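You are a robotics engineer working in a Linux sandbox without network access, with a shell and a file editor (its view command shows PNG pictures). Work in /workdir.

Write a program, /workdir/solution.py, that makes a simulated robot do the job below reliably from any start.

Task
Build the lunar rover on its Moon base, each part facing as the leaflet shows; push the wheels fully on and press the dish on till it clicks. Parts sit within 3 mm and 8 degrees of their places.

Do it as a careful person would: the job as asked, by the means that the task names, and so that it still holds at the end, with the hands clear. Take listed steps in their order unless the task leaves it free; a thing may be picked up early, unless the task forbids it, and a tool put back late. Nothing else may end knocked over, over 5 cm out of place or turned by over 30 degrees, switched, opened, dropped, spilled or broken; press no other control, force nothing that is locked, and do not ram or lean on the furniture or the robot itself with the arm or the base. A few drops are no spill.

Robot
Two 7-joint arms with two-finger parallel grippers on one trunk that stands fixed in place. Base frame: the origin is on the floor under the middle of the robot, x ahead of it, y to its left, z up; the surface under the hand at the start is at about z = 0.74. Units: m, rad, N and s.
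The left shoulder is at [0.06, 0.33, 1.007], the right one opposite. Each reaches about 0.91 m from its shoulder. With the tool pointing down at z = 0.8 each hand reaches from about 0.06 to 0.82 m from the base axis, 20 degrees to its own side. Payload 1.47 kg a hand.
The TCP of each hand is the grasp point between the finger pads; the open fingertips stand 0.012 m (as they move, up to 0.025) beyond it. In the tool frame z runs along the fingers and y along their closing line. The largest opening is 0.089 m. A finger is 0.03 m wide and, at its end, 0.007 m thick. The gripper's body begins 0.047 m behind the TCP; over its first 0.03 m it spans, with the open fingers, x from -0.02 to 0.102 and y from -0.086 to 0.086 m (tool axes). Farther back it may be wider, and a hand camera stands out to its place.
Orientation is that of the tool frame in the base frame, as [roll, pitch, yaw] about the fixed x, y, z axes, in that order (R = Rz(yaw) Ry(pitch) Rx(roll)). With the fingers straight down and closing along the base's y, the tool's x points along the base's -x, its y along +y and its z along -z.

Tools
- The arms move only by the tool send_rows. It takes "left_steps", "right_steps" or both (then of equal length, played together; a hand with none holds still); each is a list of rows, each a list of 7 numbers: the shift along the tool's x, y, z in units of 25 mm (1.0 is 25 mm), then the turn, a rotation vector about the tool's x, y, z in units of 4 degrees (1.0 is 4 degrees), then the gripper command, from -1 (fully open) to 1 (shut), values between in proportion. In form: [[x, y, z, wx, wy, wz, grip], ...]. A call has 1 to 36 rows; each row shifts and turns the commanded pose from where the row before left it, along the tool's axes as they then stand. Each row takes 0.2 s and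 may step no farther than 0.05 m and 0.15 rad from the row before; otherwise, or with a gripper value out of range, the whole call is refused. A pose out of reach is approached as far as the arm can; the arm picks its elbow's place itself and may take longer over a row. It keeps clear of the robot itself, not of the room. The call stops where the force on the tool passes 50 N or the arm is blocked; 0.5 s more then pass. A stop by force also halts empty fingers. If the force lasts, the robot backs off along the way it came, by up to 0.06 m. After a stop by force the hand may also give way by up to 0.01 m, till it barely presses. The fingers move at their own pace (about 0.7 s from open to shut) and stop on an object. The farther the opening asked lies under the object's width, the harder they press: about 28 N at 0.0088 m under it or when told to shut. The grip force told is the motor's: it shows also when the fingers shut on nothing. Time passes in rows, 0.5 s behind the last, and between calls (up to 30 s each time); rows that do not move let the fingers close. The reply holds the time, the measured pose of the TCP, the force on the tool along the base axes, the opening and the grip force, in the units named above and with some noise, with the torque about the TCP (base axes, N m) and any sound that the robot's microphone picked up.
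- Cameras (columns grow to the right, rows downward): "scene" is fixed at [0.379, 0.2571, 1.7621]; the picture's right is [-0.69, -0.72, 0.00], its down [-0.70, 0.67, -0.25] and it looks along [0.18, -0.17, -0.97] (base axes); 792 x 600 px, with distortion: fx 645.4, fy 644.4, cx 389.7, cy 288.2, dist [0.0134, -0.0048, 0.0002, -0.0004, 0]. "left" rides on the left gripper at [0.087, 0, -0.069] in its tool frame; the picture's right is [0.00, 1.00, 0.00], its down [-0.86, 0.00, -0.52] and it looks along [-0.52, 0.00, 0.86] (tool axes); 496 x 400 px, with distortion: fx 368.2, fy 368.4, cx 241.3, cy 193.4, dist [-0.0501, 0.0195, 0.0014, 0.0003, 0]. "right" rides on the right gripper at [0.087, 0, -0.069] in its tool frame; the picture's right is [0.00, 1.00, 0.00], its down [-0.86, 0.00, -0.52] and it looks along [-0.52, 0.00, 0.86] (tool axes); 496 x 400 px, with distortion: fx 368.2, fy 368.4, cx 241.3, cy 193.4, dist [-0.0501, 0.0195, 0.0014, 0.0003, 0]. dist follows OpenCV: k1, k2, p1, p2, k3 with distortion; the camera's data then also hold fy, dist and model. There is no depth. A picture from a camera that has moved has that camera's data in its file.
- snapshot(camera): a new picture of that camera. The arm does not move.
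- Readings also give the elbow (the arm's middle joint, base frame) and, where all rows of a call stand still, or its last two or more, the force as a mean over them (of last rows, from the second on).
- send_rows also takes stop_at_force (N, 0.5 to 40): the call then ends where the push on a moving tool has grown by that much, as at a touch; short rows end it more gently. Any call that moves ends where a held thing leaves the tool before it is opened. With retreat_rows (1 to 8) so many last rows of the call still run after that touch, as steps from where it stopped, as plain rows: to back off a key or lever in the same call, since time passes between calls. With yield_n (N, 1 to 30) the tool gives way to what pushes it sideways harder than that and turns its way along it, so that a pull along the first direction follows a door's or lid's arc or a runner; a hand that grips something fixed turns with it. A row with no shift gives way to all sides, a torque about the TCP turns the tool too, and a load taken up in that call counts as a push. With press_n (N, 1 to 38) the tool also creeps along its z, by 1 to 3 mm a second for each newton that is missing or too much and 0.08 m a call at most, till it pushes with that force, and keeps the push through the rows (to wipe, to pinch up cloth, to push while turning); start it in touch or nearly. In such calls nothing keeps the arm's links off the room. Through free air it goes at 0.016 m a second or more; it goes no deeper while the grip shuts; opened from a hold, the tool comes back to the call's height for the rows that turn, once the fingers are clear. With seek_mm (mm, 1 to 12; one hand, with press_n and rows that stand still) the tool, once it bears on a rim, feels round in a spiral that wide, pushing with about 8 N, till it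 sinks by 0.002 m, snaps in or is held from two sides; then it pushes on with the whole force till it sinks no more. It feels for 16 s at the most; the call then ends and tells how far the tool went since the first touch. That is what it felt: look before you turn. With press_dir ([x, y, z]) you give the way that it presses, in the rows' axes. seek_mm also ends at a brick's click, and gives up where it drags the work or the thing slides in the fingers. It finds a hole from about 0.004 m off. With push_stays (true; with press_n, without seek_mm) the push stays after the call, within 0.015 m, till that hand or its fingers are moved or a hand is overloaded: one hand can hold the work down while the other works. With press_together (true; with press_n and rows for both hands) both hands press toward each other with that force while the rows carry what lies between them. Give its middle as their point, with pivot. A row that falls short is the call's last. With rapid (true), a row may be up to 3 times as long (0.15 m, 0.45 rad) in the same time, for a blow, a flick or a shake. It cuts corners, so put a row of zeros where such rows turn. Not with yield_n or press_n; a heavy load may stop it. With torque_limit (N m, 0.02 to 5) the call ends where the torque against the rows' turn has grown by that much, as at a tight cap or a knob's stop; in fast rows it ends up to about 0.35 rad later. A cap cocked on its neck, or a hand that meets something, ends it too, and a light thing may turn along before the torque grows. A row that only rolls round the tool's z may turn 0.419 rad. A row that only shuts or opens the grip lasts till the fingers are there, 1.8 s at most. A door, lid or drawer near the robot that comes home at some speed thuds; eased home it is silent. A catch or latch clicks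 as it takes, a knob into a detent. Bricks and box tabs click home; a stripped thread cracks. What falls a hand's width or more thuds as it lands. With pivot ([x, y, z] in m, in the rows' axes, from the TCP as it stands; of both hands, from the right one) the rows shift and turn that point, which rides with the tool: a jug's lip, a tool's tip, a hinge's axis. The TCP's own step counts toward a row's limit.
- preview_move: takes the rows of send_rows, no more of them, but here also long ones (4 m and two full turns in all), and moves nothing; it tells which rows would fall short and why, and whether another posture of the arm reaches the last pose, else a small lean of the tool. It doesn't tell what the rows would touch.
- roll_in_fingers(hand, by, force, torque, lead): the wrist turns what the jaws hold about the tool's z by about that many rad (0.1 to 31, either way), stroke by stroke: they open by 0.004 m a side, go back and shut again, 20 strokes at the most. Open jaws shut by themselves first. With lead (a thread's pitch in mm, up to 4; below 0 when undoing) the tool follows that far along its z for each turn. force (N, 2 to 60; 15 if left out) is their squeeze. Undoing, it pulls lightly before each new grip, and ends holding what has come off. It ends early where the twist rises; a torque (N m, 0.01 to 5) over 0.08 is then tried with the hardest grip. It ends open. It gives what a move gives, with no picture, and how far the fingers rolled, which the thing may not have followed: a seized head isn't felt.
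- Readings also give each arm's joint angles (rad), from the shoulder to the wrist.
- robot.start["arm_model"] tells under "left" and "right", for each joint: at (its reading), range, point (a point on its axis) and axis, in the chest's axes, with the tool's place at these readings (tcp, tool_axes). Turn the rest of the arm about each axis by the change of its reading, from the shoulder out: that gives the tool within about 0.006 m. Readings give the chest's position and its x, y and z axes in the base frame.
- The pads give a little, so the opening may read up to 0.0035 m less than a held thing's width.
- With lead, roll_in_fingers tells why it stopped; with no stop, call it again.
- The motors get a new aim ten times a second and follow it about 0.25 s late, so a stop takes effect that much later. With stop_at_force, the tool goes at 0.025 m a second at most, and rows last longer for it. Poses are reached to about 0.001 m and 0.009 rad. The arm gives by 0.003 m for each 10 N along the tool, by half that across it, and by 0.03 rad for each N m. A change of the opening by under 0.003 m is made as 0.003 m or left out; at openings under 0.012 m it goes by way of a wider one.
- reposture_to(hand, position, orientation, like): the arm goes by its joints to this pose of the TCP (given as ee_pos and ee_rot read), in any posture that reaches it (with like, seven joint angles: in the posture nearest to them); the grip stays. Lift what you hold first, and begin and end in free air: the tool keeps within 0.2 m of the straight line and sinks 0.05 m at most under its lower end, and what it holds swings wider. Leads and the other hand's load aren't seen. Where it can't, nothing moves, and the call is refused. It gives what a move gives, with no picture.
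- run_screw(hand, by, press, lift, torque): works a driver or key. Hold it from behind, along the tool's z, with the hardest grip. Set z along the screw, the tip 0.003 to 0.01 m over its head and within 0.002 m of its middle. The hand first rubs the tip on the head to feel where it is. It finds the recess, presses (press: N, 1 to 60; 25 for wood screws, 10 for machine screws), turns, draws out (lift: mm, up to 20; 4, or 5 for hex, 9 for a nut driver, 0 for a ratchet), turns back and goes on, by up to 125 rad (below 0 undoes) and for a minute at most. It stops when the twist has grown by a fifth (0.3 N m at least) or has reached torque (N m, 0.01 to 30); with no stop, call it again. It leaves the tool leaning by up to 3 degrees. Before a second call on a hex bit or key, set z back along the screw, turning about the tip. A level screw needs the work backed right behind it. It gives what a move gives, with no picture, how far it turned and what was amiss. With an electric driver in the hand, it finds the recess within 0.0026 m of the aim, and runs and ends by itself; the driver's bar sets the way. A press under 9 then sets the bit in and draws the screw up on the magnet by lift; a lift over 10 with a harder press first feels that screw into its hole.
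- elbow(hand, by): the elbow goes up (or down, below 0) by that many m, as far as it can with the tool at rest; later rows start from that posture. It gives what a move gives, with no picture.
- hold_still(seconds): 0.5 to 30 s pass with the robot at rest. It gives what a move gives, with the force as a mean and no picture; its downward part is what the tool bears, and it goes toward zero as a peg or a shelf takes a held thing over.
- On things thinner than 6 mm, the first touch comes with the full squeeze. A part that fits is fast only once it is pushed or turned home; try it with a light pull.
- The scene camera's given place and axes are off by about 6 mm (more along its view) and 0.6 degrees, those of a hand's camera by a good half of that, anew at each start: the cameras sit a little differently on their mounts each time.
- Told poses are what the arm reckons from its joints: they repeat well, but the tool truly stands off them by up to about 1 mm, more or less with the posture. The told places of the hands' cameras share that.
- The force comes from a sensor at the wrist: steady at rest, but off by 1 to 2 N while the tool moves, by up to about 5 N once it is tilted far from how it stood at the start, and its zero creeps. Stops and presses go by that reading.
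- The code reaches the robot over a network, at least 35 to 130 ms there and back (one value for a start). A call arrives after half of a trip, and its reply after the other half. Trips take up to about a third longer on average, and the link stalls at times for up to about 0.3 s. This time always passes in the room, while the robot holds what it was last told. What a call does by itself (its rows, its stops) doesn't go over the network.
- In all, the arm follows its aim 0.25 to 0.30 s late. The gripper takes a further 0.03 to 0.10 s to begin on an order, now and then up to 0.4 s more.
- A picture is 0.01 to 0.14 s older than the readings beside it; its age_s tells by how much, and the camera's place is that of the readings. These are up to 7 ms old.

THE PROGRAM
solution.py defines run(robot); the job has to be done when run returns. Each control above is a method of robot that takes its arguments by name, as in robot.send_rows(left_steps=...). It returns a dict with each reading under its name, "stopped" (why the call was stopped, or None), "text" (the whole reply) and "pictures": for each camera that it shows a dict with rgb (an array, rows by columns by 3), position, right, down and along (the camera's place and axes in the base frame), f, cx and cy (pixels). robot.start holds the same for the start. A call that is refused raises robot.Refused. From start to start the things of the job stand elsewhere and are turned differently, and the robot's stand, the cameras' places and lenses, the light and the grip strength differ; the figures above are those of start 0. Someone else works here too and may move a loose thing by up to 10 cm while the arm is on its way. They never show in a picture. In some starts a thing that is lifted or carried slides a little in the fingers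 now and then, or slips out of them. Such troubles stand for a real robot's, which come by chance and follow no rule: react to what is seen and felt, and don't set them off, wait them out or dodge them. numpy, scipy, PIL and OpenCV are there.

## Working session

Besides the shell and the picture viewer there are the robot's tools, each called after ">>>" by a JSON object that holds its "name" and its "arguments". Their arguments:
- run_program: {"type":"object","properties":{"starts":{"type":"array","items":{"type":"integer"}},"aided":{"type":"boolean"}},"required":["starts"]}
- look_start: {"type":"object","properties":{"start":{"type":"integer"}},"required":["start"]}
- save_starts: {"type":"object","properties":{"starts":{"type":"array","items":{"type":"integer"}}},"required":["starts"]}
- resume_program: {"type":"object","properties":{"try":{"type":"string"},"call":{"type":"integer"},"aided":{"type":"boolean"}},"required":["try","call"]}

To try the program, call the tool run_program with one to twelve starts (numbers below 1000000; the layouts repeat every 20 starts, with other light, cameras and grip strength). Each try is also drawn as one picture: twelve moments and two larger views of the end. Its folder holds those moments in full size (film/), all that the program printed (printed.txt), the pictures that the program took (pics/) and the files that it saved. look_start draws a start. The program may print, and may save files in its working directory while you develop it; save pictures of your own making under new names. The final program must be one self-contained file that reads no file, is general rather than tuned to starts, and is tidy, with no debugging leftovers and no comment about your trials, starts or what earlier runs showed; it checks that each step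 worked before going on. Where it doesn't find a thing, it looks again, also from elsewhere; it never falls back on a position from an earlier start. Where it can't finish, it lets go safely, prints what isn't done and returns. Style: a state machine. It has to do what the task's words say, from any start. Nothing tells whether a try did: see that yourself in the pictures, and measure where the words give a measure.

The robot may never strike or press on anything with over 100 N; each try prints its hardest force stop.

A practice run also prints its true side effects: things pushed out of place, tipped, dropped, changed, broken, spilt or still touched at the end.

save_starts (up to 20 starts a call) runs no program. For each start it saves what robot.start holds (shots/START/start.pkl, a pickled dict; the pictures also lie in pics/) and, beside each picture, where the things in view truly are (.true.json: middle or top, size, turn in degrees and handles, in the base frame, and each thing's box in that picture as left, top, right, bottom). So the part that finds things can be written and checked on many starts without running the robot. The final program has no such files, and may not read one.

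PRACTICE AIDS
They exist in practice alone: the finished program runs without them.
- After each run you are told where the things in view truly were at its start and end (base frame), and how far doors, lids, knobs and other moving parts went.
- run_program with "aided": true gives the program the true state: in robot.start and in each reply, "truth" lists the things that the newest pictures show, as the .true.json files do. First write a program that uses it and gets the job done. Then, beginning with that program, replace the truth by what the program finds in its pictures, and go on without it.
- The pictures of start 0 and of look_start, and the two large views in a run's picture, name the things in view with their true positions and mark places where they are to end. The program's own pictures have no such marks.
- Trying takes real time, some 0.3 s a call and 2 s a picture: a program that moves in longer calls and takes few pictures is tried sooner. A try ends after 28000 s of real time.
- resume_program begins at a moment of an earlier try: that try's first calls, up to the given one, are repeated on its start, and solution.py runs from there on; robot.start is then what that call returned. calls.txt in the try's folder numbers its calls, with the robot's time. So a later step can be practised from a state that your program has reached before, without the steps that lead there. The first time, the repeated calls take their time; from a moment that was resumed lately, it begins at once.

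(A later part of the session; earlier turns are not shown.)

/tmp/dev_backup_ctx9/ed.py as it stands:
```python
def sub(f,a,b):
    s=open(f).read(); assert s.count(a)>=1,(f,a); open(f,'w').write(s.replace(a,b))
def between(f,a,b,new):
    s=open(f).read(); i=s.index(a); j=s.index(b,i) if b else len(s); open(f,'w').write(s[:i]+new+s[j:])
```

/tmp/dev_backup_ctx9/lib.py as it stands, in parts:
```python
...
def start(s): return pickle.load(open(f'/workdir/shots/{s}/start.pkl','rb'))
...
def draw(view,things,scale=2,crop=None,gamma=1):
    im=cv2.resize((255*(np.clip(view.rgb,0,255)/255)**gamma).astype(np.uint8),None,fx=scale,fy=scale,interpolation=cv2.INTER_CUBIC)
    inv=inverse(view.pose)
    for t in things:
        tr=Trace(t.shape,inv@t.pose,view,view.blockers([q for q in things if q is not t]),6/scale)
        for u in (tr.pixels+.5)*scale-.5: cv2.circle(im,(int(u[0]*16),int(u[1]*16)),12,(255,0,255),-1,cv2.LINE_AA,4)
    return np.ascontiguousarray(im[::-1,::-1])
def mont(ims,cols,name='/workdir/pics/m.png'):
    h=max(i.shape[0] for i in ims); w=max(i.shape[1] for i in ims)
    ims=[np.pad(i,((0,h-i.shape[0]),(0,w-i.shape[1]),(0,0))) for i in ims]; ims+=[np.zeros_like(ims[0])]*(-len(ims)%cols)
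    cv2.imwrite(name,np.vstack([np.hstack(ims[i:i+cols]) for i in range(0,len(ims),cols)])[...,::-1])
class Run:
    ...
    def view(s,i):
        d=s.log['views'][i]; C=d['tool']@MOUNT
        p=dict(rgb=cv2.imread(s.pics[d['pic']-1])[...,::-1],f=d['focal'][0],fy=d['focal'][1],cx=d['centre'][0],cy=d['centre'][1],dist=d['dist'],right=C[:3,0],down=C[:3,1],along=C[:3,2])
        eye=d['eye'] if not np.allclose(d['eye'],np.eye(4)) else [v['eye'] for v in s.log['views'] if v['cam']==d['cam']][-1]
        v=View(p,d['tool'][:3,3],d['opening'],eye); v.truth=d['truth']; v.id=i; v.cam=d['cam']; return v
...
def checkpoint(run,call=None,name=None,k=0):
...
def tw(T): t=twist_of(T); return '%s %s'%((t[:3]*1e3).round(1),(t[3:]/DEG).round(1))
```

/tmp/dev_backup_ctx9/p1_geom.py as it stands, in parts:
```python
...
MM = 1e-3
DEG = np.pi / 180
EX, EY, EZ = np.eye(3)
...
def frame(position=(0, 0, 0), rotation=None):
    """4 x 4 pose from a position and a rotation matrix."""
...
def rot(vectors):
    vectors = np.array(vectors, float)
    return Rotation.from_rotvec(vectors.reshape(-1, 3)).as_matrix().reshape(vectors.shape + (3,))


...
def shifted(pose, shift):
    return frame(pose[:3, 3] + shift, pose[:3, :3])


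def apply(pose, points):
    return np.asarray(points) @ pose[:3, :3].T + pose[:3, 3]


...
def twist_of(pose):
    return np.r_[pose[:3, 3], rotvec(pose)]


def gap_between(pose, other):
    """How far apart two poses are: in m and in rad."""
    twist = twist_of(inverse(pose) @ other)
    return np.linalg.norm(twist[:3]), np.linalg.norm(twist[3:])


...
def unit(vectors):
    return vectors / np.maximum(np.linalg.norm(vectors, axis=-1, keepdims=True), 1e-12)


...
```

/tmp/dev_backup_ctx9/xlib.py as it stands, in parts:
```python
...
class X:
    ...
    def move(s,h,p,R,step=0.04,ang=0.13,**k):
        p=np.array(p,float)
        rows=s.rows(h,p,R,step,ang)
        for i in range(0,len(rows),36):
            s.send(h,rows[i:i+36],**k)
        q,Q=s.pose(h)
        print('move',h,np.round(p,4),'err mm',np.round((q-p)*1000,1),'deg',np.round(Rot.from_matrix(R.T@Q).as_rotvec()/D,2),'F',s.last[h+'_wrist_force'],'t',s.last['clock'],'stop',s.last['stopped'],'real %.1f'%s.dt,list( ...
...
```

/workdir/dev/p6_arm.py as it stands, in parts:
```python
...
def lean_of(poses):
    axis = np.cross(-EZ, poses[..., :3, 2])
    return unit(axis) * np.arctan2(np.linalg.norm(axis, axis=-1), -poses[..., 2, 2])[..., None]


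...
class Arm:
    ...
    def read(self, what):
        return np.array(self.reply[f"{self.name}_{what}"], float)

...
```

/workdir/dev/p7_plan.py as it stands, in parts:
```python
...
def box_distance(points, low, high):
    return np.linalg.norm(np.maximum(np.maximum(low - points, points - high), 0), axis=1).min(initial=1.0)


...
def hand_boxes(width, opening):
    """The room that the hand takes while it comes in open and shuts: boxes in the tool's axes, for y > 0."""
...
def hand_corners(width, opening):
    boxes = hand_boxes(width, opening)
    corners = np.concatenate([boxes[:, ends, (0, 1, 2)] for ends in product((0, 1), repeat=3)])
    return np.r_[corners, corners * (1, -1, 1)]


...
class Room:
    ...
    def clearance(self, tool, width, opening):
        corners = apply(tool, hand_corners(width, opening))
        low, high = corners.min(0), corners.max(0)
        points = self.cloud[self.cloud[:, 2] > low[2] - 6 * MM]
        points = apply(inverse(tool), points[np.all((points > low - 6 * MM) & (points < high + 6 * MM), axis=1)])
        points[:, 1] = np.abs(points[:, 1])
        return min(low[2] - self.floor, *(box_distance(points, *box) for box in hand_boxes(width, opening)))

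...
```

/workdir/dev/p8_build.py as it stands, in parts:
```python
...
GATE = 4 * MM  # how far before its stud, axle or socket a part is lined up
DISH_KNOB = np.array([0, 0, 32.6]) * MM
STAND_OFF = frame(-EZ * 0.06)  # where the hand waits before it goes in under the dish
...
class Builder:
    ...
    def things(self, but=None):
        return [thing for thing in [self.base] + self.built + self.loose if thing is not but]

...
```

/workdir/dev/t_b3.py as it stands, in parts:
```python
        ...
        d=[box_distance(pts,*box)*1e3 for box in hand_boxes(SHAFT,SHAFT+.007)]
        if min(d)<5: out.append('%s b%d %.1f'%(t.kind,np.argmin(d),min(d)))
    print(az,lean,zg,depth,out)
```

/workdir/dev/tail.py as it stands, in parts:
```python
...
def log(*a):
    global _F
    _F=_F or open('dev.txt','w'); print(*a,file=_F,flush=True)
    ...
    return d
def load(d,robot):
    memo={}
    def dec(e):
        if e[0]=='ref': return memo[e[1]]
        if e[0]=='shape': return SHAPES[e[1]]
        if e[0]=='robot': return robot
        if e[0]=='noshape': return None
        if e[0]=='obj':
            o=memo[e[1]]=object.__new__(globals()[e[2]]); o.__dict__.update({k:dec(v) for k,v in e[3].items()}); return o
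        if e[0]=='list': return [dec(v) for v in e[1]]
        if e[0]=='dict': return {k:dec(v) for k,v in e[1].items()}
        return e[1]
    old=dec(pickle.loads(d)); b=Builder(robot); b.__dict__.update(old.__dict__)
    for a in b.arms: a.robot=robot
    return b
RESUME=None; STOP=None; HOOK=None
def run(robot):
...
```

```bash
cd /workdir/dev && python3 - <<'E'
from ed import *
sub('p8_build.py','DISH_KNOB = np.array([0, 0, 32.6]) * MM','DISH_KNOB = EZ * 37 * MM  # where shut fingertips meet a dish that hasn\'t clicked yet')
E
cat x8.py; cat ../runs/023_start328/printed.txt; grep -v "^   v\|^   #" ../runs/023_start328/dev.txt | cut -c1-170 | head -90
```

```text
# test of the recovery: some parts are let fall once on their way
import random
DROPS=[]; RND=random.Random(0)
def HOOK(b,state):
    RND.seed(int(b.robot.start['left_ee_pos'][0]*1e4)+int(b.robot.start['right_ee_pos'][1]*1e4)*1000)
    DROPS.extend(RND.sample(['wheel','fender','fender','seat','console','camera','mast','dish'],3))
    if b.robot.start['right_ee_pos'][0]>0 and RND.random()<.6: DROPS[1:]=['chassis']
    log('drops',DROPS)
    return state
_carry=Builder.carry
def carry(b):
    kind=b.move.thing.kind
    if kind not in DROPS or b.target is not b.place or b.misses: return _carry(b)
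    DROPS.remove(kind); arm=b.move.arm; b.make_way(arm)
    goal=b.tool_for(b.target.depth+GATE); top=b.room(b.move.thing).top_along(arm.aim[:3,3],goal[:3,3],.13)
    st=shifted(arm.aim,EZ*b.headroom(arm,arm.aim,top)); en=shifted(goal,EZ*b.headroom(arm,goal,top))
    ok=arm.glide(st); P=arm.path(arm.aim,[en],pace=.02); k=RND.randrange(1,max(2,len(P)//2))
    ok=ok and arm.send(P[:k])
    if ok:
        arm.set_grip(OPEN); arm.send(P[k:k+3]); arm.spread(0); log('DROPPED',kind,'at',(P[k]@b.held)[:3,3].round(3))
    return b.setback("the way was cut short",b.put_aside)
Builder.carry=carry
chassis: the way was cut short
fender: the way was cut short
fender: its place isn't where it was
fender: its place isn't where it was
fender: its place isn't where it was
fender: no table felt under it
fender: its place isn't where it was
fender: its place isn't where it was
fender: its place isn't where it was
fender: its place isn't where it was
fender: its place isn't where it was
fender: its place isn't where it was
Not done: fender, fender, fender, fender, seat, seat, console, camera, mast, dish, the dish's click
real 2319 s, calls 1628, pics 215
drops ['fender', 'chassis']
#0 t0 r0 SURVEY chassis 
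   base [550.5  75.5 740. ] [  0.    0.  112.4] chas(571,396,770) whee(493,-239,771) whee(493,-139,771) whee(493,-189,771) whee(493,-289,771) fend(583,-214,758) fend(678,
#43 t0 r74 CHOOSE chassis 
#43 t0 r75 APPROACH chassis left [578. 393. 744.] cost 0.0 w85 lean 0/0 roll 334/229
#53 t0 r95 GRASP chassis 
#58 t0 r102 CARRY chassis 
DROPPED chassis at [0.568 0.259 0.809]
!! SETBACK the way was cut short
#62 t97 r109 PUT_ASIDE chassis 
#63 t98 r109 SURVEY chassis 
   base [550.6  75.4 740. ] [  0.    0.  112.6] whee(493,-239,771) whee(493,-139,771) whee(493,-189,771) whee(493,-289,771) fend(583,-215,758) fend(678,-215,758) fend(583
#114 t0 r163 CHOOSE chassis 
#114 t0 r163 EXAMINE chassis 
#136 t0 r196 CHOOSE chassis 
#136 t0 r196 EXAMINE chassis 
#153 t0 r226 CHOOSE chassis 
#153 t0 r226 EXAMINE chassis 
#169 t0 r258 CHOOSE chassis 
#169 t0 r258 EXAMINE chassis 
#185 t0 r295 CHOOSE chassis 
#185 t0 r295 APPROACH chassis left [563. 263. 748.] cost 9.6 w85 lean 24/0 roll 299/230
#191 t0 r308 GRASP chassis 
#198 t0 r318 CARRY chassis 
#208 t336 r332 ALIGN chassis 
#220 t350 r353 INSERT chassis 
#230 t361 r366 RELEASE chassis off [-1.2 -0.5  0.6] [ 0.   0.  -0.2]
   judge chassis short 0.1 aside 1.2 turn 0.6 sup 0.65
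#235 t0 r370 CHOOSE chassis 
#235 t0 r378 APPROACH wheel left [ 493. -139.  771.] cost 2.0 w53 lean 0/0 roll 318/319
#247 t0 r394 GRASP wheel 
#253 t0 r404 CARRY wheel 
#257 t402 r410 ALIGN wheel 
#266 t414 r424 INSERT wheel 
#275 t426 r440 RELEASE wheel off [1.9 0.2 2.2] [-0.2  0.1  0.1]
   judge wheel short 0.5 aside 0.2 turn 0.8 sup 0.80
#280 t0 r445 CHOOSE wheel 
#280 t0 r453 APPROACH wheel left [ 493. -189.  771.] cost 2.9 w53 lean 0/0 roll 321/131
#287 t0 r465 GRASP wheel 
#292 t0 r474 CARRY wheel 
#297 t466 r485 ALIGN wheel 
#305 t477 r499 INSERT wheel 
#321 t493 r522 RELEASE wheel off [1.6 0.1 0.4] [ 0.  -0.   0.2]
   judge wheel short 0.4 aside 0.2 turn 0.3 sup 0.74
#326 t0 r527 CHOOSE wheel 
#326 t0 r534 APPROACH wheel right [ 493. -289.  771.] cost 2.0 w53 lean 0/0 roll 94/103
#337 t0 r547 GRASP wheel 
#342 t0 r556 CARRY wheel 
#347 t534 r565 ALIGN wheel 
#355 t545 r579 INSERT wheel 
#373 t564 r620 RELEASE wheel off [ 0.5 -0.1 -0.9] [0.3 0.1 0.2]
   judge wheel short 0.3 aside 0.4 turn 0.7 sup 0.80
#378 t0 r626 CHOOSE wheel 
#378 t0 r629 APPROACH wheel right [ 493. -239.  771.] cost 2.0 w53 lean 0/0 roll 101/296
#384 t0 r637 GRASP wheel 
#389 t0 r645 CARRY wheel 
#394 t597 r656 ALIGN wheel 
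#403 t609 r671 INSERT wheel 
#423 t628 r716 RELEASE wheel off [ 2.   0.8 -1.9] [ 0.1 -0.3 -0.1]
   judge wheel short 0.4 aside 0.1 turn 0.6 sup 0.84
#428 t0 r721 CHOOSE wheel 
#428 t0 r722 APPROACH fender left [ 583. -129.  744.] cost 8.6 w40 lean 0/0 roll 222/42
#444 t0 r739 GRASP fender 
#451 t0 r749 CARRY fender 
DROPPED fender at [ 0.605 -0.009  0.832]
!! SETBACK the way was cut short
#455 t672 r757 PUT_ASIDE fender 
#456 t673 r758 INSPECT fender 
   judge wheel short 0.2 aside 0.5 turn 1.1 sup 0.77
   judge wheel short 0.2 aside 0.4 turn 0.6 sup 0.72
   judge wheel short 0.3 aside 0.6 turn 0.2 sup 0.75
   judge wheel short 0.6 aside 0.5 turn 0.3 sup 0.74
#477 t0 r780 SURVEY fender 
   base [550.7  74.8 740. ] [  0.    0.  112.9] fend(583,-214,758) fend(678,-215,758) fend(678,-142,758) dish(619,-285,760) cons(483,273,765) mast(688,-292,777) seat(688,
#534 t0 r836 CHOOSE fender 
#534 t0 r836 EXAMINE fender 
#551 t0 r863 CHOOSE fender 
#551 t0 r870 APPROACH fender right [511. -72. 768.] cost 20.0 w22 lean 50/40 roll 205/66
#556 t0 r883 GRASP fender 
#561 t0 r891 CARRY fender 
#566 t827 r907 ALIGN fender 
#573 t837 r919 SET_DOWN fender 
#584 t0 r932 CHOOSE fender 
#584 t0 r933 APPROACH fender right [440. 180. 773.] cost 18.5 w22 lean 10/57 roll 228/298
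#589 t0 r940 GRASP fender 
#594 t0 r948 CARRY fender 
#601 t875 r960 ALIGN fender 
#608 t885 r971 SET_DOWN fender 
#620 t0 r985 CHOOSE fender 
#620 t0 r985 APPROACH fender right [ 583. -202.  744.] cost 10.4 w40 lean 10/10 roll 192/23
```

```bash
cd /workdir/dev && sed -n '/^#620 .*APPROACH/,$p' ../runs/023_start328/dev.txt | grep -v "^   #" | cut -c1-150 | head -75; grep -n "find_rover" ../runs/023_start328/dev.txt | awk '{print $2,$5,$7,$8,$9,$10,$11,$12,$13,$14}' | sed -n 1,24p; cat show.py
```

```text
#620 t0 r985 APPROACH fender right [ 583. -202.  744.] cost 10.4 w40 lean 10/10 roll 192/23
   v80 closer fender score 0.78 moved [0.5 1.8 0. ] [-0.   0.   0.2]
#626 t0 r992 GRASP fender 
   v81 grasp sup 0.73 moved [-0.3  0.   0.1] [-0.   0.   0.2]
#632 t0 r1001 CARRY fender 
#637 t924 r1012 ALIGN fender 
   v82 seen_in_hand sup 0.81 moved [ 0.  -0.  -0.1] [0.  0.  0.1]
   v82 seen_in_hand sup 0.82 moved [ 0.  -0.  -0.1] [0.  0.1 0.1]
   v82 find_rover sup 0.21 moved [  2.1 -12.6   0. ] [-0.  0. -3.]
!! SETBACK its place isn't where it was
#639 t0 r1014 PUT_ASIDE fender 
#645 t935 r1025 SET_DOWN fender 
#653 t0 r1041 SURVEY fender 
   base [547.8  78.5 740. ] [  0.    0.  111.8] fend(678,-214,758) fend(678,-142,758) dish(619,-285,760) cons(483,274,765) mast(688,-292,777) seat(688
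#709 t0 r1096 CHOOSE fender 
#709 t0 r1096 EXAMINE fender 
#725 t0 r1127 CHOOSE fender 
#725 t0 r1127 APPROACH fender right [ 584. -202.  744.] cost 10.4 w40 lean 10/10 roll 192/21
   v95 closer fender score 0.75 moved [0.2 0.5 0. ] [-0.   0.   0.3]
#730 t0 r1137 GRASP fender 
   v96 grasp sup 0.72 moved [0.1 0.2 0.1] [-0.   0.   0.1]
#736 t0 r1145 CARRY fender 
#741 t1073 r1155 ALIGN fender 
   v97 seen_in_hand sup 0.81 moved [ 0.1 -0.  -0.1] [-0.2  0.1  0. ]
   v97 seen_in_hand sup 0.81 moved [ 0.1 -0.  -0.1] [-0.2  0.1  0. ]
   v97 find_rover sup 0.25 moved [-0.9 -0.3  0. ] [-0.  0. -0.]
!! SETBACK its place isn't where it was
#743 t0 r1157 PUT_ASIDE fender 
#749 t1083 r1167 SET_DOWN fender 
#757 t0 r1181 SURVEY fender 
   base [548.2  78.8 740. ] [  0.    0.  111.9] fend(678,-215,758) fend(678,-142,758) dish(619,-285,760) cons(483,273,765) mast(688,-292,777) seat(688
#813 t0 r1232 CHOOSE fender 
#813 t0 r1232 EXAMINE fender 
#829 t0 r1258 CHOOSE fender 
#829 t0 r1259 APPROACH fender right [ 584. -202.  744.] cost 10.4 w40 lean 10/10 roll 192/21
   v110 closer fender score 0.77 moved [0.1 0.4 0. ] [-0.  0.  0.]
#834 t0 r1268 GRASP fender 
   v111 grasp sup 0.76 moved [0.2 0.2 0.1] [-0.   0.   0.5]
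#841 t0 r1275 CARRY fender 
#846 t1218 r1284 ALIGN fender 
   v112 seen_in_hand sup 0.84 moved [ 0.1 -0.  -0.2] [-0.1  0.2  0. ]
   v112 seen_in_hand sup 0.84 moved [ 0.1 -0.  -0.2] [-0.1  0.2  0. ]
   v112 find_rover sup 0.22 moved [-1.2 -0.3  0. ] [-0.  -0.   0.2]
!! SETBACK its place isn't where it was
#848 t0 r1286 PUT_ASIDE fender 
#854 t1228 r1296 SET_DOWN fender 
!! SETBACK no table felt under it
#856 t1236 r1303 PUT_ASIDE fender 
#861 t1243 r1311 SET_DOWN fender 
#872 t0 r1328 SURVEY fender 
   base [547.9  77.6 740. ] [  0.    0.  111.7] fend(678,-214,758) fend(678,-141,758) dish(619,-285,760) cons(483,273,765) mast(688,-292,777) seat(688
#928 t0 r1381 CHOOSE fender 
#928 t0 r1381 EXAMINE fender 
#946 t0 r1409 CHOOSE fender 
#946 t0 r1409 APPROACH fender left [573. -62. 743.] cost 9.0 w40 lean 23/0 roll 134/41
   v125 find_rover sup 0.26 moved [-0.7  0.4  0. ] [-0.   0.  -0.3]
   v125 closer fender score 0.69 moved [-0.5  1.5 -0.2] [ 0.1 -0.  -0.2]
#961 t0 r1427 GRASP fender 
   v126 grasp sup 0.74 moved [ 0.2  0.2 -0. ] [-0.  0. -0.]
#968 t0 r1436 CARRY fender 
#972 t1398 r1443 ALIGN fender 
   v127 seen_in_hand sup 0.77 moved [0.1 0.1 0. ] [-0.3  0.1 -0.5]
   v127 seen_in_hand sup 0.77 moved [0.1 0.1 0. ] [-0.3  0.1 -0.5]
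   v127 find_rover sup 0.26 moved [-0.6 -0.5 -0. ] [ 0.  -0.   0.2]
!! SETBACK its place isn't where it was
#974 t0 r1444 PUT_ASIDE fender 
#979 t1406 r1452 SET_DOWN fender 
#990 t0 r1468 SURVEY fender 
   base [547.7  78.4 740. ] [  0.    0.  111.8] fend(678,-214,758) fend(678,-142,758) dish(619,-285,760) cons(482,274,765) mast(688,-292,777) seat(688
#1041 t0 r1514 CHOOSE fender 
#1041 t0 r1514 EXAMINE fender 
#1058 t0 r1540 CHOOSE fender 
#1058 t0 r1540 APPROACH fender left [573. -62. 743.] cost 9.0 w40 lean 23/0 roll 134/41
   v140 find_rover sup 0.26 moved [-1.2  0.6  0. ] [-0.   0.  -0.2]
   v140 closer fender score 0.65 moved [-0.3  1.9 -0.2] [ 0.2 -0.  -0.3]
v39 0.74 [-1. 0.4 -0. ] [-0. -0.2 -0.1] 
v40 0.59 [-0.6 -0.2 0.1] [-0.1 -0.3 0. ] 
v41 0.63 [1.1 0.4 0.2] [-0.1 -0.2 0.5]  
v44 0.76 [-0.8 -0. 0.1] [ 0. 0. -0.1] 
v45 0.66 [ 0.4 -0.4 -0.1] [0.1 0. 0.1] 
v46 0.64 [-0.1 0.7 0.2] [-0.1 0.1 -1.1]  
v49 0.75 [ 1.1 -0.2 -0. ] [ 0. -0.1
v50 0.71 [-0.2 0.1 0.4] [ 0.3 -0.1 0.1] 
v51 0.78 [ 0.2 -0.1 0.1] [ 0.1 -0. -0.2]
v54 0.80 [-0.8 0.2 0. ] [ 0. -0. 0.1]
v55 0.74 [0.1 0. 0.3] [ 0.2 -0. -0. ]
v56 0.73 [ 0.2 -0.1 0. ] [ 0.1 -0.
v59 0.79 [ 0. 1.2 -0.4] [ 0.3 -0.1 0.1]
v60 0.78 [ 0.3 0.2 -1. ] [-0.1 0.1 0.2]
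v72 0.75 [-0.5 -2.3 0.1] [0. 0. 0.]  
v76 0.65 [2.7 2.4 0. ] [ 0. -0. -3.6]
v82 0.21 [ 2.1 -12.6 0. ] [-0. 0. -3.]
v97 0.25 [-0.9 -0.3 0. ] [-0. 0. -0.] 
v112 0.22 [-1.2 -0.3 0. ] [-0. -0. 0.2] 
v125 0.26 [-0.7 0.4 0. ] [-0. 0. -0.3] 
v127 0.26 [-0.6 -0.5 -0. ] [ 0. -0. 0.2]
v140 0.26 [-1.2 0.6 0. ] [-0. 0. -0.2] 
v142 0.29 [ -3.9 -11.6 0. ] [-0. 0.1 -3.1]
v155 0.30 [1.9 1.8 0. ] [-0. 0. 3.8] 
from lib import *
r=Run(sys.argv[1]); ids=eval(sys.argv[2]); cols=int(sys.argv[3]); sc=float(sys.argv[4]); ims=[]
for i in ids:
    v=r.view(i); im=draw(v,r.fits(i) if len(sys.argv)<6 else [],sc,gamma=.8)
    cv2.putText(im,'v%d '%i+' '.join('%.2f'%f.support for f in r.fits(i)),(5,im.shape[0]-8),0,.6,(255,255,0),2); ims.append(im)
mont(ims,cols)
```

```bash
cd /workdir/dev && grep -n "v7[0-9] \|#5[5-9][0-9] \|#6[01][0-9] " ../runs/023_start328/dev.txt | cut -c1-160 | head -50; python3 show.py 023_start328 "[72,73,74,75,76,77,78,82,97]" 3 0.9
```

```text
204:#551 t0 r863 CHOOSE fender 
205:#551 t0 r870 APPROACH fender right [511. -72. 768.] cost 20.0 w22 lean 50/40 roll 205/66
206:   v72 find_rover sup 0.75 moved [-0.5 -2.3  0.1] [0. 0. 0.]
207:   v72 closer fender score 0.64 moved [ 0.7  0.4 -0. ] [-0.  -0.   0.1]
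208:#556 t0 r883 GRASP fender 
209:   v73 grasp sup 0.74 moved [0.3 0.1 0. ] [ 0.  -0.  -0.5]
210:#561 t0 r891 CARRY fender 
211:   #563 t821.8 repost r [0.4784, 0.0114, 0.8724] err [ 0.3  0.2 -0. ] [ 2.08  0.65 -1.29  2.46 -0.06 -0.1  -0.05] like [ 0.87  0.22  0.    2.46  0.   -0.09 
212:   #564 t823.6 repost r [0.4546, 0.0964, 0.874] err [0.4 0.7 0.2] [ 1.67  0.4  -0.8   2.13 -0.92  0.38 -0.35] like [ 1.04  0.33  0.    2.21  0.    0.22 -1.1
213:   #565 t825.9 repost r [0.43, 0.1803, 0.8747] err [-0.4  0.  -0.4] [ 1.63  0.56 -0.62  1.84 -0.57  0.59 -1.56] like [ 1.16  0.5   0.    1.87  0.    0.52 -1
214:#566 t827 r907 ALIGN fender 
215:   v74 seen_in_hand sup 0.83 moved [ 1.8  0.  -1.6] [ 0.1  1.5 -0.2]
216:   v74 seen_in_hand sup 0.83 moved [ 1.8  0.  -1.6] [ 0.1  1.4 -0.2]
217:#573 t837 r919 SET_DOWN fender 
218:   #576 t841 r 1  [0.4324, 0.1797, 0.7839] F [-0.9, 1.0, 0.6] o 0.022  
219:   #577 t842 r 1  [0.4325, 0.1797, 0.7839] F [-1.0, 1.0, 0.6] o 0.022  
220:   #578 t842 r 1  [0.4325, 0.1798, 0.7829] F [-0.7, 0.9, 0.5] o 0.022  
221:   #579 t843 r 1  [0.4324, 0.18, 0.7826] F [-0.8, 1.1, 2.1] o 0.022  
222:   v75 closer fender score 0.72 moved [ 0.1 -0.  -1.2] [ 0.1 -0.   0. ]
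223:#584 t0 r932 CHOOSE fender 
224:#584 t0 r933 APPROACH fender right [440. 180. 773.] cost 18.5 w22 lean 10/57 roll 228/298
225:   v76 find_rover sup 0.65 moved [2.7 2.4 0. ] [ 0.  -0.  -3.6]
226:   v76 closer fender score 0.61 moved [-0.   0.6  0.9] [ 0.1  0.  -0. ]
227:#589 t0 r940 GRASP fender 
228:   v77 grasp sup 0.63 moved [0.  0.  0.1] [-0.   0.1 -0.1]
229:#594 t0 r948 CARRY fender 
230:   #600 t874.2 repost r [0.4607, -0.3461, 0.8679] err [ 0.5 -0.4 -0.1] [ 1.18  0.33 -0.8   2.26 -0.73  1.19  2.4 ] like [0.5  0.28 0.   2.32 0.   0.96 2.08]
231:#601 t875 r960 ALIGN fender 
232:   v78 seen_in_hand sup 0.66 moved [ 0.2  0.  -0.4] [-0.  -0.1  0. ]
233:   v78 seen_in_hand sup 0.66 moved [ 0.2  0.  -0.4] [-0.  -0.1  0. ]
234:#608 t885 r971 SET_DOWN fender 
235:   #611 t889 r 1  [0.4608, -0.3454, 0.7781] F [-1.1, 1.0, 0.4] o 0.022  
236:   #612 t890 r 1  [0.4608, -0.3454, 0.777] F [-1.1, 1.0, 0.3] o 0.022  
237:   #613 t891 r 1  [0.4604, -0.3454, 0.7757] F [-1.2, 1.0, 0.6] o 0.022  
238:   #614 t892 r 1  [0.4605, -0.3454, 0.7758] F [-0.9, 1.0, 0.4] o 0.022  
239:   #615 t892 r 1  [0.4605, -0.3452, 0.7756] F [-1.5, 1.0, 3.1] o 0.022  
240:   v79 closer fender score 0.68 moved [-0.1 -0.3 -0.1] [ 0.  -0.  -0.2]
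```

View /workdir/pics/m.png

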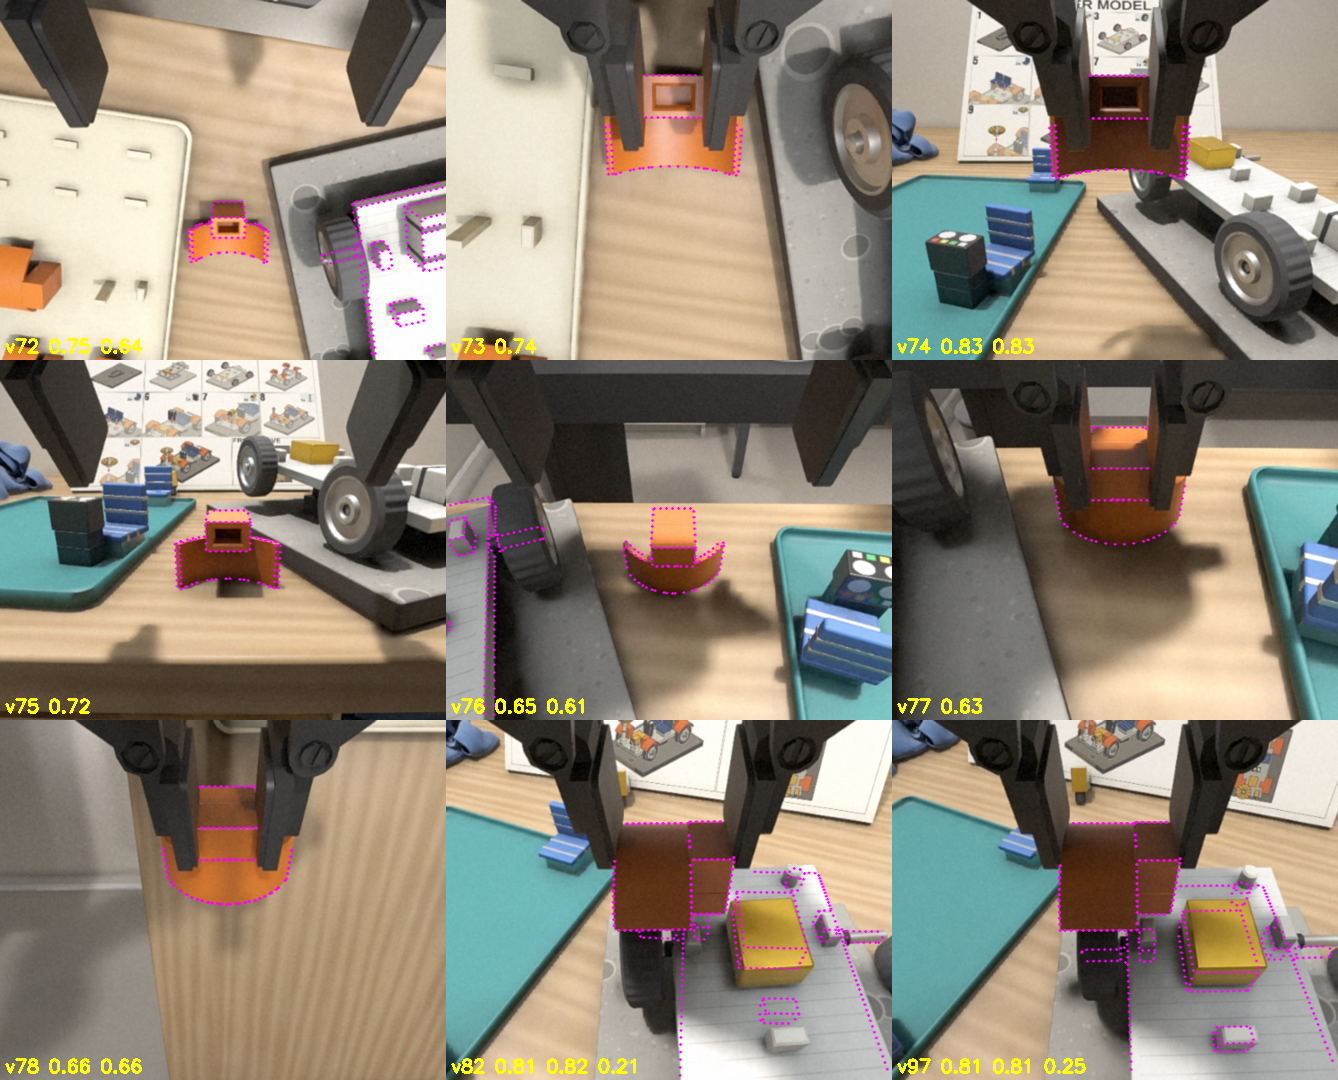

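```bash
cd /workdir/dev && sed -n 20,200p lib.py | grep -n "^def \|^class \|    def " ; cat > t_x2.py <<'E'
from lib import *
src=open('tail.py').read(); exec(src[src.index('def load('):src.index('RESUME=None')])
ck=pickle.load(open('/workdir/runs/023_start328/ck.pkl','rb'))
class R: start=start(8)
n,d=ck[573]; b=load(d,R()); arm=b.move.arm; print(n,arm.name,arm.aim[:3,3],lean_of(arm.aim)/DEG)
L=pickle.load(open('/workdir/runs/023_start328/log.pkl','rb'))
low=shifted(arm.aim,EZ*(.7826-arm.aim[2,3])); back=L['views'][75]['tool']
print(gap_between(low,back))
def show(tool,w,o,tag):
    out=[]
    for t in b.things():
        pts=apply(inverse(tool),t.cloud); pts[:,1]=np.abs(pts[:,1])
        d=[box_distance(pts,*box)*1e3 for box in hand_boxes(w,o)]
        if min(d)<15: out.append('%s b%d %.1f'%(t.kind,np.argmin(d),min(d)))
    print(tag,out)
for z in (60,40,20,10,0): show(shifted(low,EZ*z*MM),.022,.022,'down %d'%z)
for z in (0,10,20,30,40,50): show(low@frame(-EZ*z*MM),.022,.03,'back %d'%z)
for o in (.04,.06,.0887): show(back,o,o,'open %.3f'%o)
E
python3 t_x2.py
```

```text
3:def draw(view,things,scale=2,crop=None,gamma=1):
10:def mont(ims,cols,name='/workdir/pics/m.png'):
14:class Run:
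15:    def __init__(s,name):
19:    def view(s,i):
24:    def fits(s,i):
30:def survey(name):
46:def checkpoint(run,call=None,name=None,k=0):
50:    def dec(e):
60:def tw(T): t=twist_of(T); return '%s %s'%((t[:3]*1e3).round(1),(t[3:]/DEG).round(1))
set_down right [0.43207522 0.18035548 0.80134321] [ -0.23668925 -41.51336306   0.        ]
(np.float64(0.052112451035319945), np.float64(0.0028167525454789832))
down 60 []
down 40 []
down 20 []
down 10 []
down 0 []
back 0 []
back 10 []
back 20 []
back 30 []
back 40 []
back 50 []
open 0.040 []
open 0.060 []
open 0.089 []
```

```bash
cd /workdir/dev && sed -n 22,62p lib.py | head -42; cat > t_x2.py <<'E'
from lib import *
r=Run('023_start328'); b=checkpoint('023_start328',573)
b=b[1] if isinstance(b,tuple) else b
ims=[]
for i in (74,75,76,77,79,82):
    v=r.view(i); ims.append(draw(v,[b.base]+b.built,1.0,gamma=.8))
mont(ims,3)
E
python3 t_x2.py
```

```text
def draw(view,things,scale=2,crop=None,gamma=1):
    im=cv2.resize((255*(np.clip(view.rgb,0,255)/255)**gamma).astype(np.uint8),None,fx=scale,fy=scale,interpolation=cv2.INTER_CUBIC)
    inv=inverse(view.pose)
    for t in things:
        tr=Trace(t.shape,inv@t.pose,view,view.blockers([q for q in things if q is not t]),6/scale)
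        for u in (tr.pixels+.5)*scale-.5: cv2.circle(im,(int(u[0]*16),int(u[1]*16)),12,(255,0,255),-1,cv2.LINE_AA,4)
    return np.ascontiguousarray(im[::-1,::-1])
def mont(ims,cols,name='/workdir/pics/m.png'):
    h=max(i.shape[0] for i in ims); w=max(i.shape[1] for i in ims)
    ims=[np.pad(i,((0,h-i.shape[0]),(0,w-i.shape[1]),(0,0))) for i in ims]; ims+=[np.zeros_like(ims[0])]*(-len(ims)%cols)
    cv2.imwrite(name,np.vstack([np.hstack(ims[i:i+cols]) for i in range(0,len(ims),cols)])[...,::-1])
class Run:
    def __init__(s,name):
        s.dir=sorted(glob.glob(f'/workdir/runs/{name}*'))[0]; s.log=pickle.load(open(s.dir+'/log.pkl','rb'))
        s.pics=[f for f in sorted(glob.glob(s.dir+'/pics/*.png'),key=lambda f:int(os.path.basename(f).split('_')[0])) if not os.path.basename(f).startswith('000')]
        s.pics=s.pics[len(s.pics)-max(v['pic'] for v in s.log['views']):]
    def view(s,i):
        d=s.log['views'][i]; C=d['tool']@MOUNT
        p=dict(rgb=cv2.imread(s.pics[d['pic']-1])[...,::-1],f=d['focal'][0],fy=d['focal'][1],cx=d['centre'][0],cy=d['centre'][1],dist=d['dist'],right=C[:3,0],down=C[:3,1],along=C[:3,2])
        eye=d['eye'] if not np.allclose(d['eye'],np.eye(4)) else [v['eye'] for v in s.log['views'] if v['cam']==d['cam']][-1]
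        v=View(p,d['tool'][:3,3],d['opening'],eye); v.truth=d['truth']; v.id=i; v.cam=d['cam']; return v
    def fits(s,i):
        out=[]
        for f in s.log['fits']:
            if f['view']==i:
                sh=Shape(); sh.__dict__.update(f['shape']); out.append(type('F',(),dict(f,shape=sh,others=[Thing(*o) for o in f['others']]))())
        return out
def survey(name):
    r=Run(name); n=8 if int(name[:3])>=15 else 4; V=[r.view(i) for i in range(n)]
    for vs in (V[:n//2],V[n//2:]):
        eye=calibrate(vs)
        if eye is None: print('NO CALIBRATION',name); continue
        for v in vs: v.eye=eye
    T=[]
    for v in V:
        for o in v.truth:
            t=from_truth(o)
            if t and not any(q.kind==t.kind and np.linalg.norm(q.middle-t.middle)<.012 for q in T): T.append(t)
    if not T: T=truth(int(r.dir.split('start')[1])%20)
    fy=np.median([yaw_of(t.pose) for t in T if t.kind=='fender'])
    for t in T:Traceback (most recent call last):
  File "/workdir/dev/t_x2.py", line 2, in <module>
    r=Run('023_start328'); b=checkpoint('023_start328',573)
                             ~~~~~~~~~~^^^^^^^^^^^^^^^^^^^^
  File "/workdir/dev/lib.py", line 66, in checkpoint
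    ck=pickle.load(open(run.dir+'/ck.pkl','rb'))
                        ^^^^^^^
AttributeError: 'str' object has no attribute 'dir'
```

View /workdir/pics/m.png

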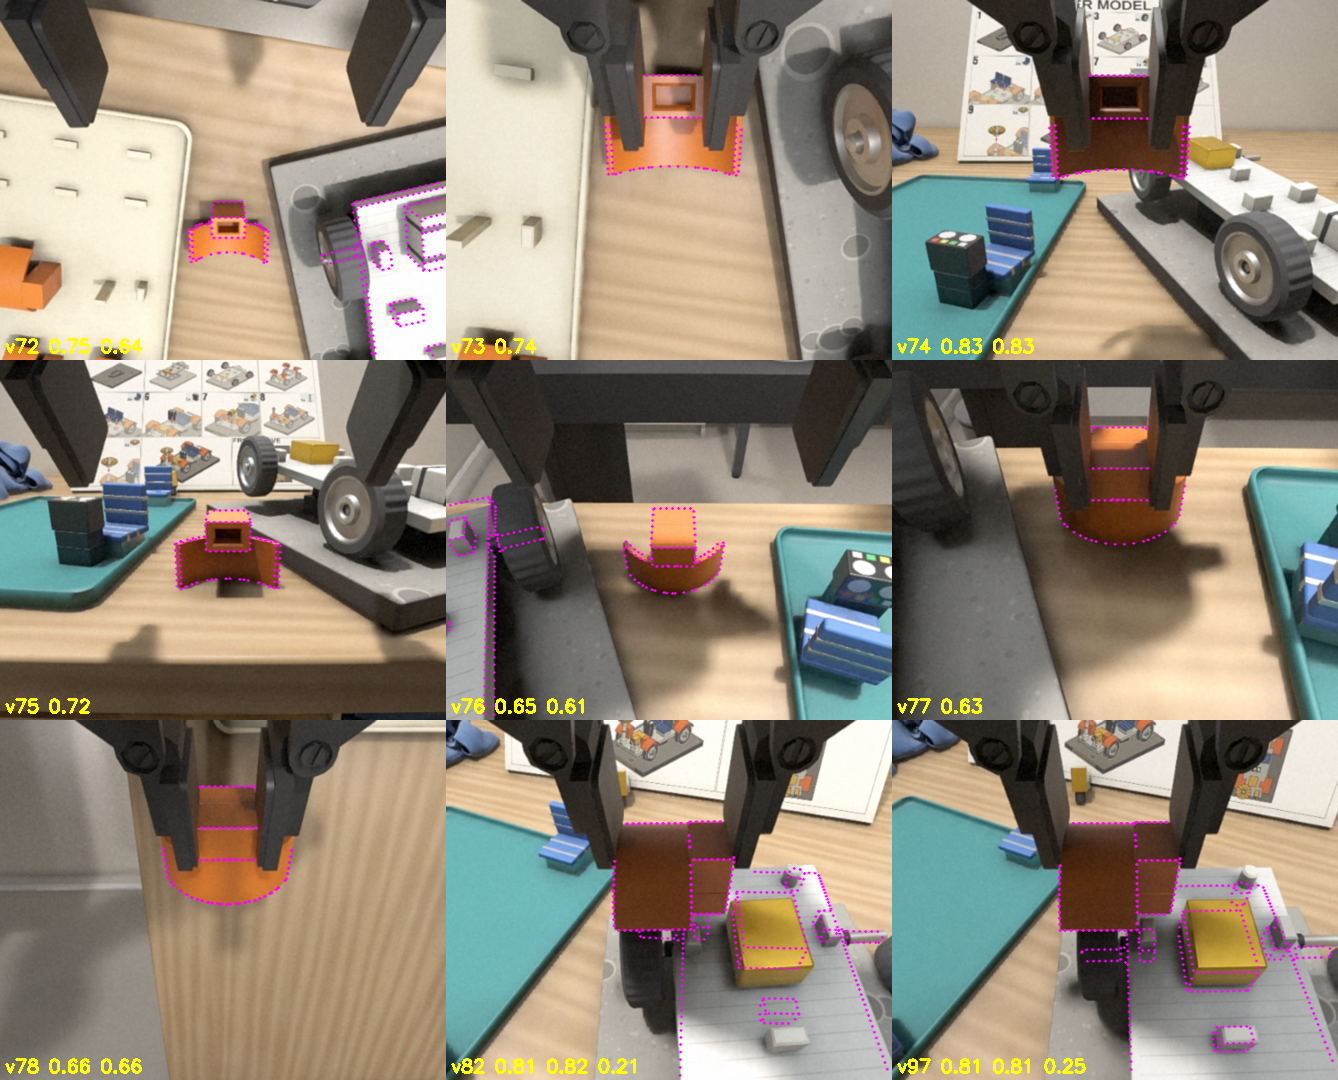

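```bash
cd /workdir/dev && sed -i "s/checkpoint('023_start328',573)/checkpoint(r,573)/; s/(74,75,76,77,79,82)/(74,75,76,82)/; s/mont(ims,3)/mont(ims,2)/" t_x2.py && python3 t_x2.py && echo ok
```

```text
ok
```

View /workdir/pics/m.png

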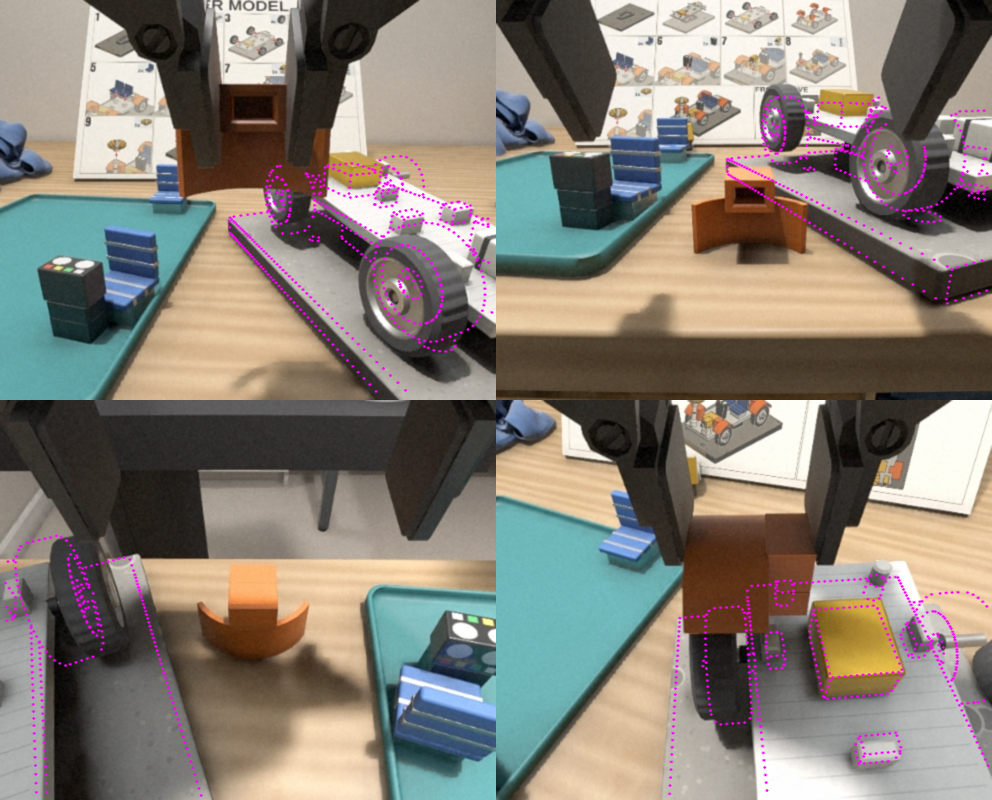

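```bash
cd /workdir/dev && python3 - <<'E'
from lib import *
s=start(8); m=s['arm_model']
print(type(m),m.keys()); 
for k,v in m['right'].items(): print(k,v)
r=Run('023_start328')
for i in (72,73,74): print(r.log['views'][i]['joints'], r.log['views'][i]['tool'][:3,3])
E
grep -n "#56[0-9]" ../runs/023_start328/calls.txt ../runs/023_start328/dev.txt | cut -c1-330; grep -n "^56[1-6]" ../runs/023_start328/calls.txt | cut -c1-400
```

```text
<class 'dict'> dict_keys(['left', 'right'])
at [1.61652, -0.78121, -1.00095, 2.08392, -0.63478, 1.55369, -2.34817]
range [[-3.05433, 3.05433], [-2.02458, 2.05949], [-3.05433, 3.05433], [-0.05236, 3.15905], [-3.05433, 3.05433], [-1.65806, 3.10669], [-3.05433, 3.05433]]
point [[0.06, -0.33, 0.0], [0.06, -0.33, 0.0], [0.0694, -0.5361, 0.2081], [0.1127, -0.514, 0.228], [0.3865, -0.3015, 0.2843], [0.3865, -0.3015, 0.2843], [0.4398, -0.2474, 0.1873]]
axis [[0.0, 0.0, 1.0], [-0.999, -0.0457, 0.0], [0.0322, -0.7033, 0.7101], [-0.5663, 0.5726, 0.5928], [0.7017, 0.7123, -0.0177], [-0.7124, 0.7018, -0.0001], [-0.0003, -0.0005, -1.0]]
slides [False, False, False, False, False, False, False]
tcp [0.4398, -0.2475, 0.0375]
tool_axes [[-1.0, 0.0006, 0.0003], [0.0006, 1.0, -0.0005], [-0.0003, -0.0005, -1.0]]
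[ 1.089  0.236 -0.01   2.745  1.051 -0.78  -0.188] [ 0.4148 -0.0873  0.8524]
[ 0.89   0.607 -0.073  2.496  0.667 -0.817  0.014] [ 0.502  -0.0734  0.7788]
[ 1.632  0.564 -0.628  1.845 -0.583  0.588 -1.564] [0.4298 0.1804 0.8756]
../runs/023_start328/dev.txt:210:#561 t0 r891 CARRY fender 
../runs/023_start328/dev.txt:211:   #563 t821.8 repost r [0.4784, 0.0114, 0.8724] err [ 0.3  0.2 -0. ] [ 2.08  0.65 -1.29  2.46 -0.06 -0.1  -0.05] like [ 0.87  0.22  0.    2.46  0.   -0.09 -0.28]  
../runs/023_start328/dev.txt:212:   #564 t823.6 repost r [0.4546, 0.0964, 0.874] err [0.4 0.7 0.2] [ 1.67  0.4  -0.8   2.13 -0.92  0.38 -0.35] like [ 1.04  0.33  0.    2.21  0.    0.22 -1.1 ]  
../runs/023_start328/dev.txt:213:   #565 t825.9 repost r [0.43, 0.1803, 0.8747] err [-0.4  0.  -0.4] [ 1.63  0.56 -0.62  1.84 -0.57  0.59 -1.56] like [ 1.16  0.5   0.    1.87  0.    0.52 -1.98]  
../runs/023_start328/dev.txt:214:#566 t827 r907 ALIGN fender 
561:561 818.0 s snapshot
562:562 819.5 s send_rows
563:563 821.8 s reposture_to
564:564 823.6 s reposture_to
565:565 825.9 s reposture_to
566:566 826.7 s send_rows
```

```bash
cd /workdir/dev && cat > kin.py <<'E'
from lib import *
from scipy.optimize import least_squares
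class Kin:
    def __init__(s,st,name):
        m=st['arm_model'][name]; s.at=np.array(m['at']); s.range=np.array(m['range']); s.pt=np.array(m['point'])+st['chest position']; s.ax=unit(np.array(m['axis']))
        s.T=frame(np.array(m['tcp'])+st['chest position'],np.array(m['tool_axes']).T)
    def fk(s,q):
        T=np.eye(4)
        for p,a,d in zip(s.pt,s.ax,q-s.at):
            R=rot(a*d); T=T@frame(p-R@p,R)
        return T@s.T
    def ik(s,pose,like,w=.01,q0=None):
        f=lambda q:np.r_[twist_of(inverse(pose)@s.fk(q))*[5,5,5,1,1,1],w*(q-like)]
        return least_squares(f,np.clip(like if q0 is None else q0,s.range[:,0]+1e-3,s.range[:,1]-1e-3),bounds=s.range.T).x
E
cat > t_k.py <<'E'
from kin import *
r=Run('023_start328'); b=checkpoint(r,561); K=Kin(start(8),'right')
q73=r.log['views'][73]['joints']; print(tw(inverse(r.log['views'][73]['tool'])@K.fk(q73)))
T=K.fk(q73); up=shifted(T,EZ*(.872-T[2,3])); q0=K.ik(up,q73); print(q0)
Q=[q0,np.array([2.08,.65,-1.29,2.46,-.06,-.1,-.05]),np.array([1.67,.4,-.8,2.13,-.92,.38,-.35]),np.array([1.63,.56,-.62,1.84,-.57,.59,-1.56])]
room=b.room(b.move.thing)
for a,c in zip(Q,Q[1:]):
    for u in np.linspace(0,1,7):
        T=K.fk(a+u*(c-a)); print('%.2f'%u,(T[:3,3]*1e3).round(),'low %.0f'%(apply(T,hand_corners(.022,.022))[:,2].min()*1e3),'clear %.0f'%(room.clearance(T,.022,.022)*1e3),(lean_of(T)/DEG).round())
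for q,like in zip(Q[1:],([.87,.22,0,2.46,0,-.09,-.28],[1.04,.33,0,2.21,0,.22,-1.1],[1.16,.5,0,1.87,0,.52,-1.98])): print(q,K.ik(K.fk(q),np.array(like)).round(2))
E
python3 t_k.py
```

```text
[-0.   0.2 -0.2] [-0.   0.2 -0. ]
[ 0.98968979  0.28970718 -0.12008005  2.51808023  0.97236079 -0.62301862 -0.33217218]
0.00 [502. -74. 872.] low 844 clear 100 [  8. -49.   0.]
0.17 [499. -47. 851.] low 821 clear 77 [ 11. -46.   0.]
0.33 [493. -25. 836.] low 804 clear 1 [ 13. -43.   0.]
0.50 [487. -10. 828.] low 794 clear 0 [ 12. -42.   0.]
0.67 [482.   1. 830.] low 795 clear 1 [ 11. -41.   0.]
0.83 [479.   9. 845.] low 810 clear 11 [  8. -43.   0.]
1.00 [476.  16. 874.] low 839 clear 95 [  6. -46.   0.]
0.00 [476.  16. 874.] low 839 clear 95 [  6. -46.   0.]
0.17 [465.  33. 854.] low 820 clear 76 [  5. -42.   0.]
0.33 [455.  47. 842.] low 809 clear 6 [  4. -39.   0.]
0.50 [449.  59. 839.] low 807 clear 7 [  3. -38.   0.]
0.67 [447.  71. 843.] low 810 clear 10 [  2. -38.   0.]
0.83 [450.  83. 856.] low 822 clear 78 [  2. -40.   0.]
1.00 [458.  94. 878.] low 843 clear 99 [  2. -43.   0.]
0.00 [458.  94. 878.] low 843 clear 99 [  2. -43.   0.]
0.17 [457. 109. 881.] low 845 clear 101 [  2. -43.   0.]
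0.33 [454. 125. 882.] low 847 clear 103 [  1. -43.   0.]
0.50 [450. 140. 883.] low 846 clear 102 [  1. -43.   0.]
0.67 [443. 155. 882.] low 844 clear 100 [  1. -42.   0.]
0.83 [435. 169. 880.] low 843 clear 99 [  0. -41.   0.]
1.00 [426. 184. 877.] low 844 clear 100 [ -0. -40.   0.]
[ 2.08  0.65 -1.29  2.46 -0.06 -0.1  -0.05] [ 2.08  0.66 -1.25  2.46  0.2  -0.1  -0.27]
[ 1.67  0.4  -0.8   2.13 -0.92  0.38 -0.35] [ 1.3   0.32 -0.39  2.1  -1.13  0.5  -0.23]
[ 1.63  0.56 -0.62  1.84 -0.57  0.59 -1.56] [ 1.49  0.52 -0.46  1.83 -0.7   0.64 -1.48]
```

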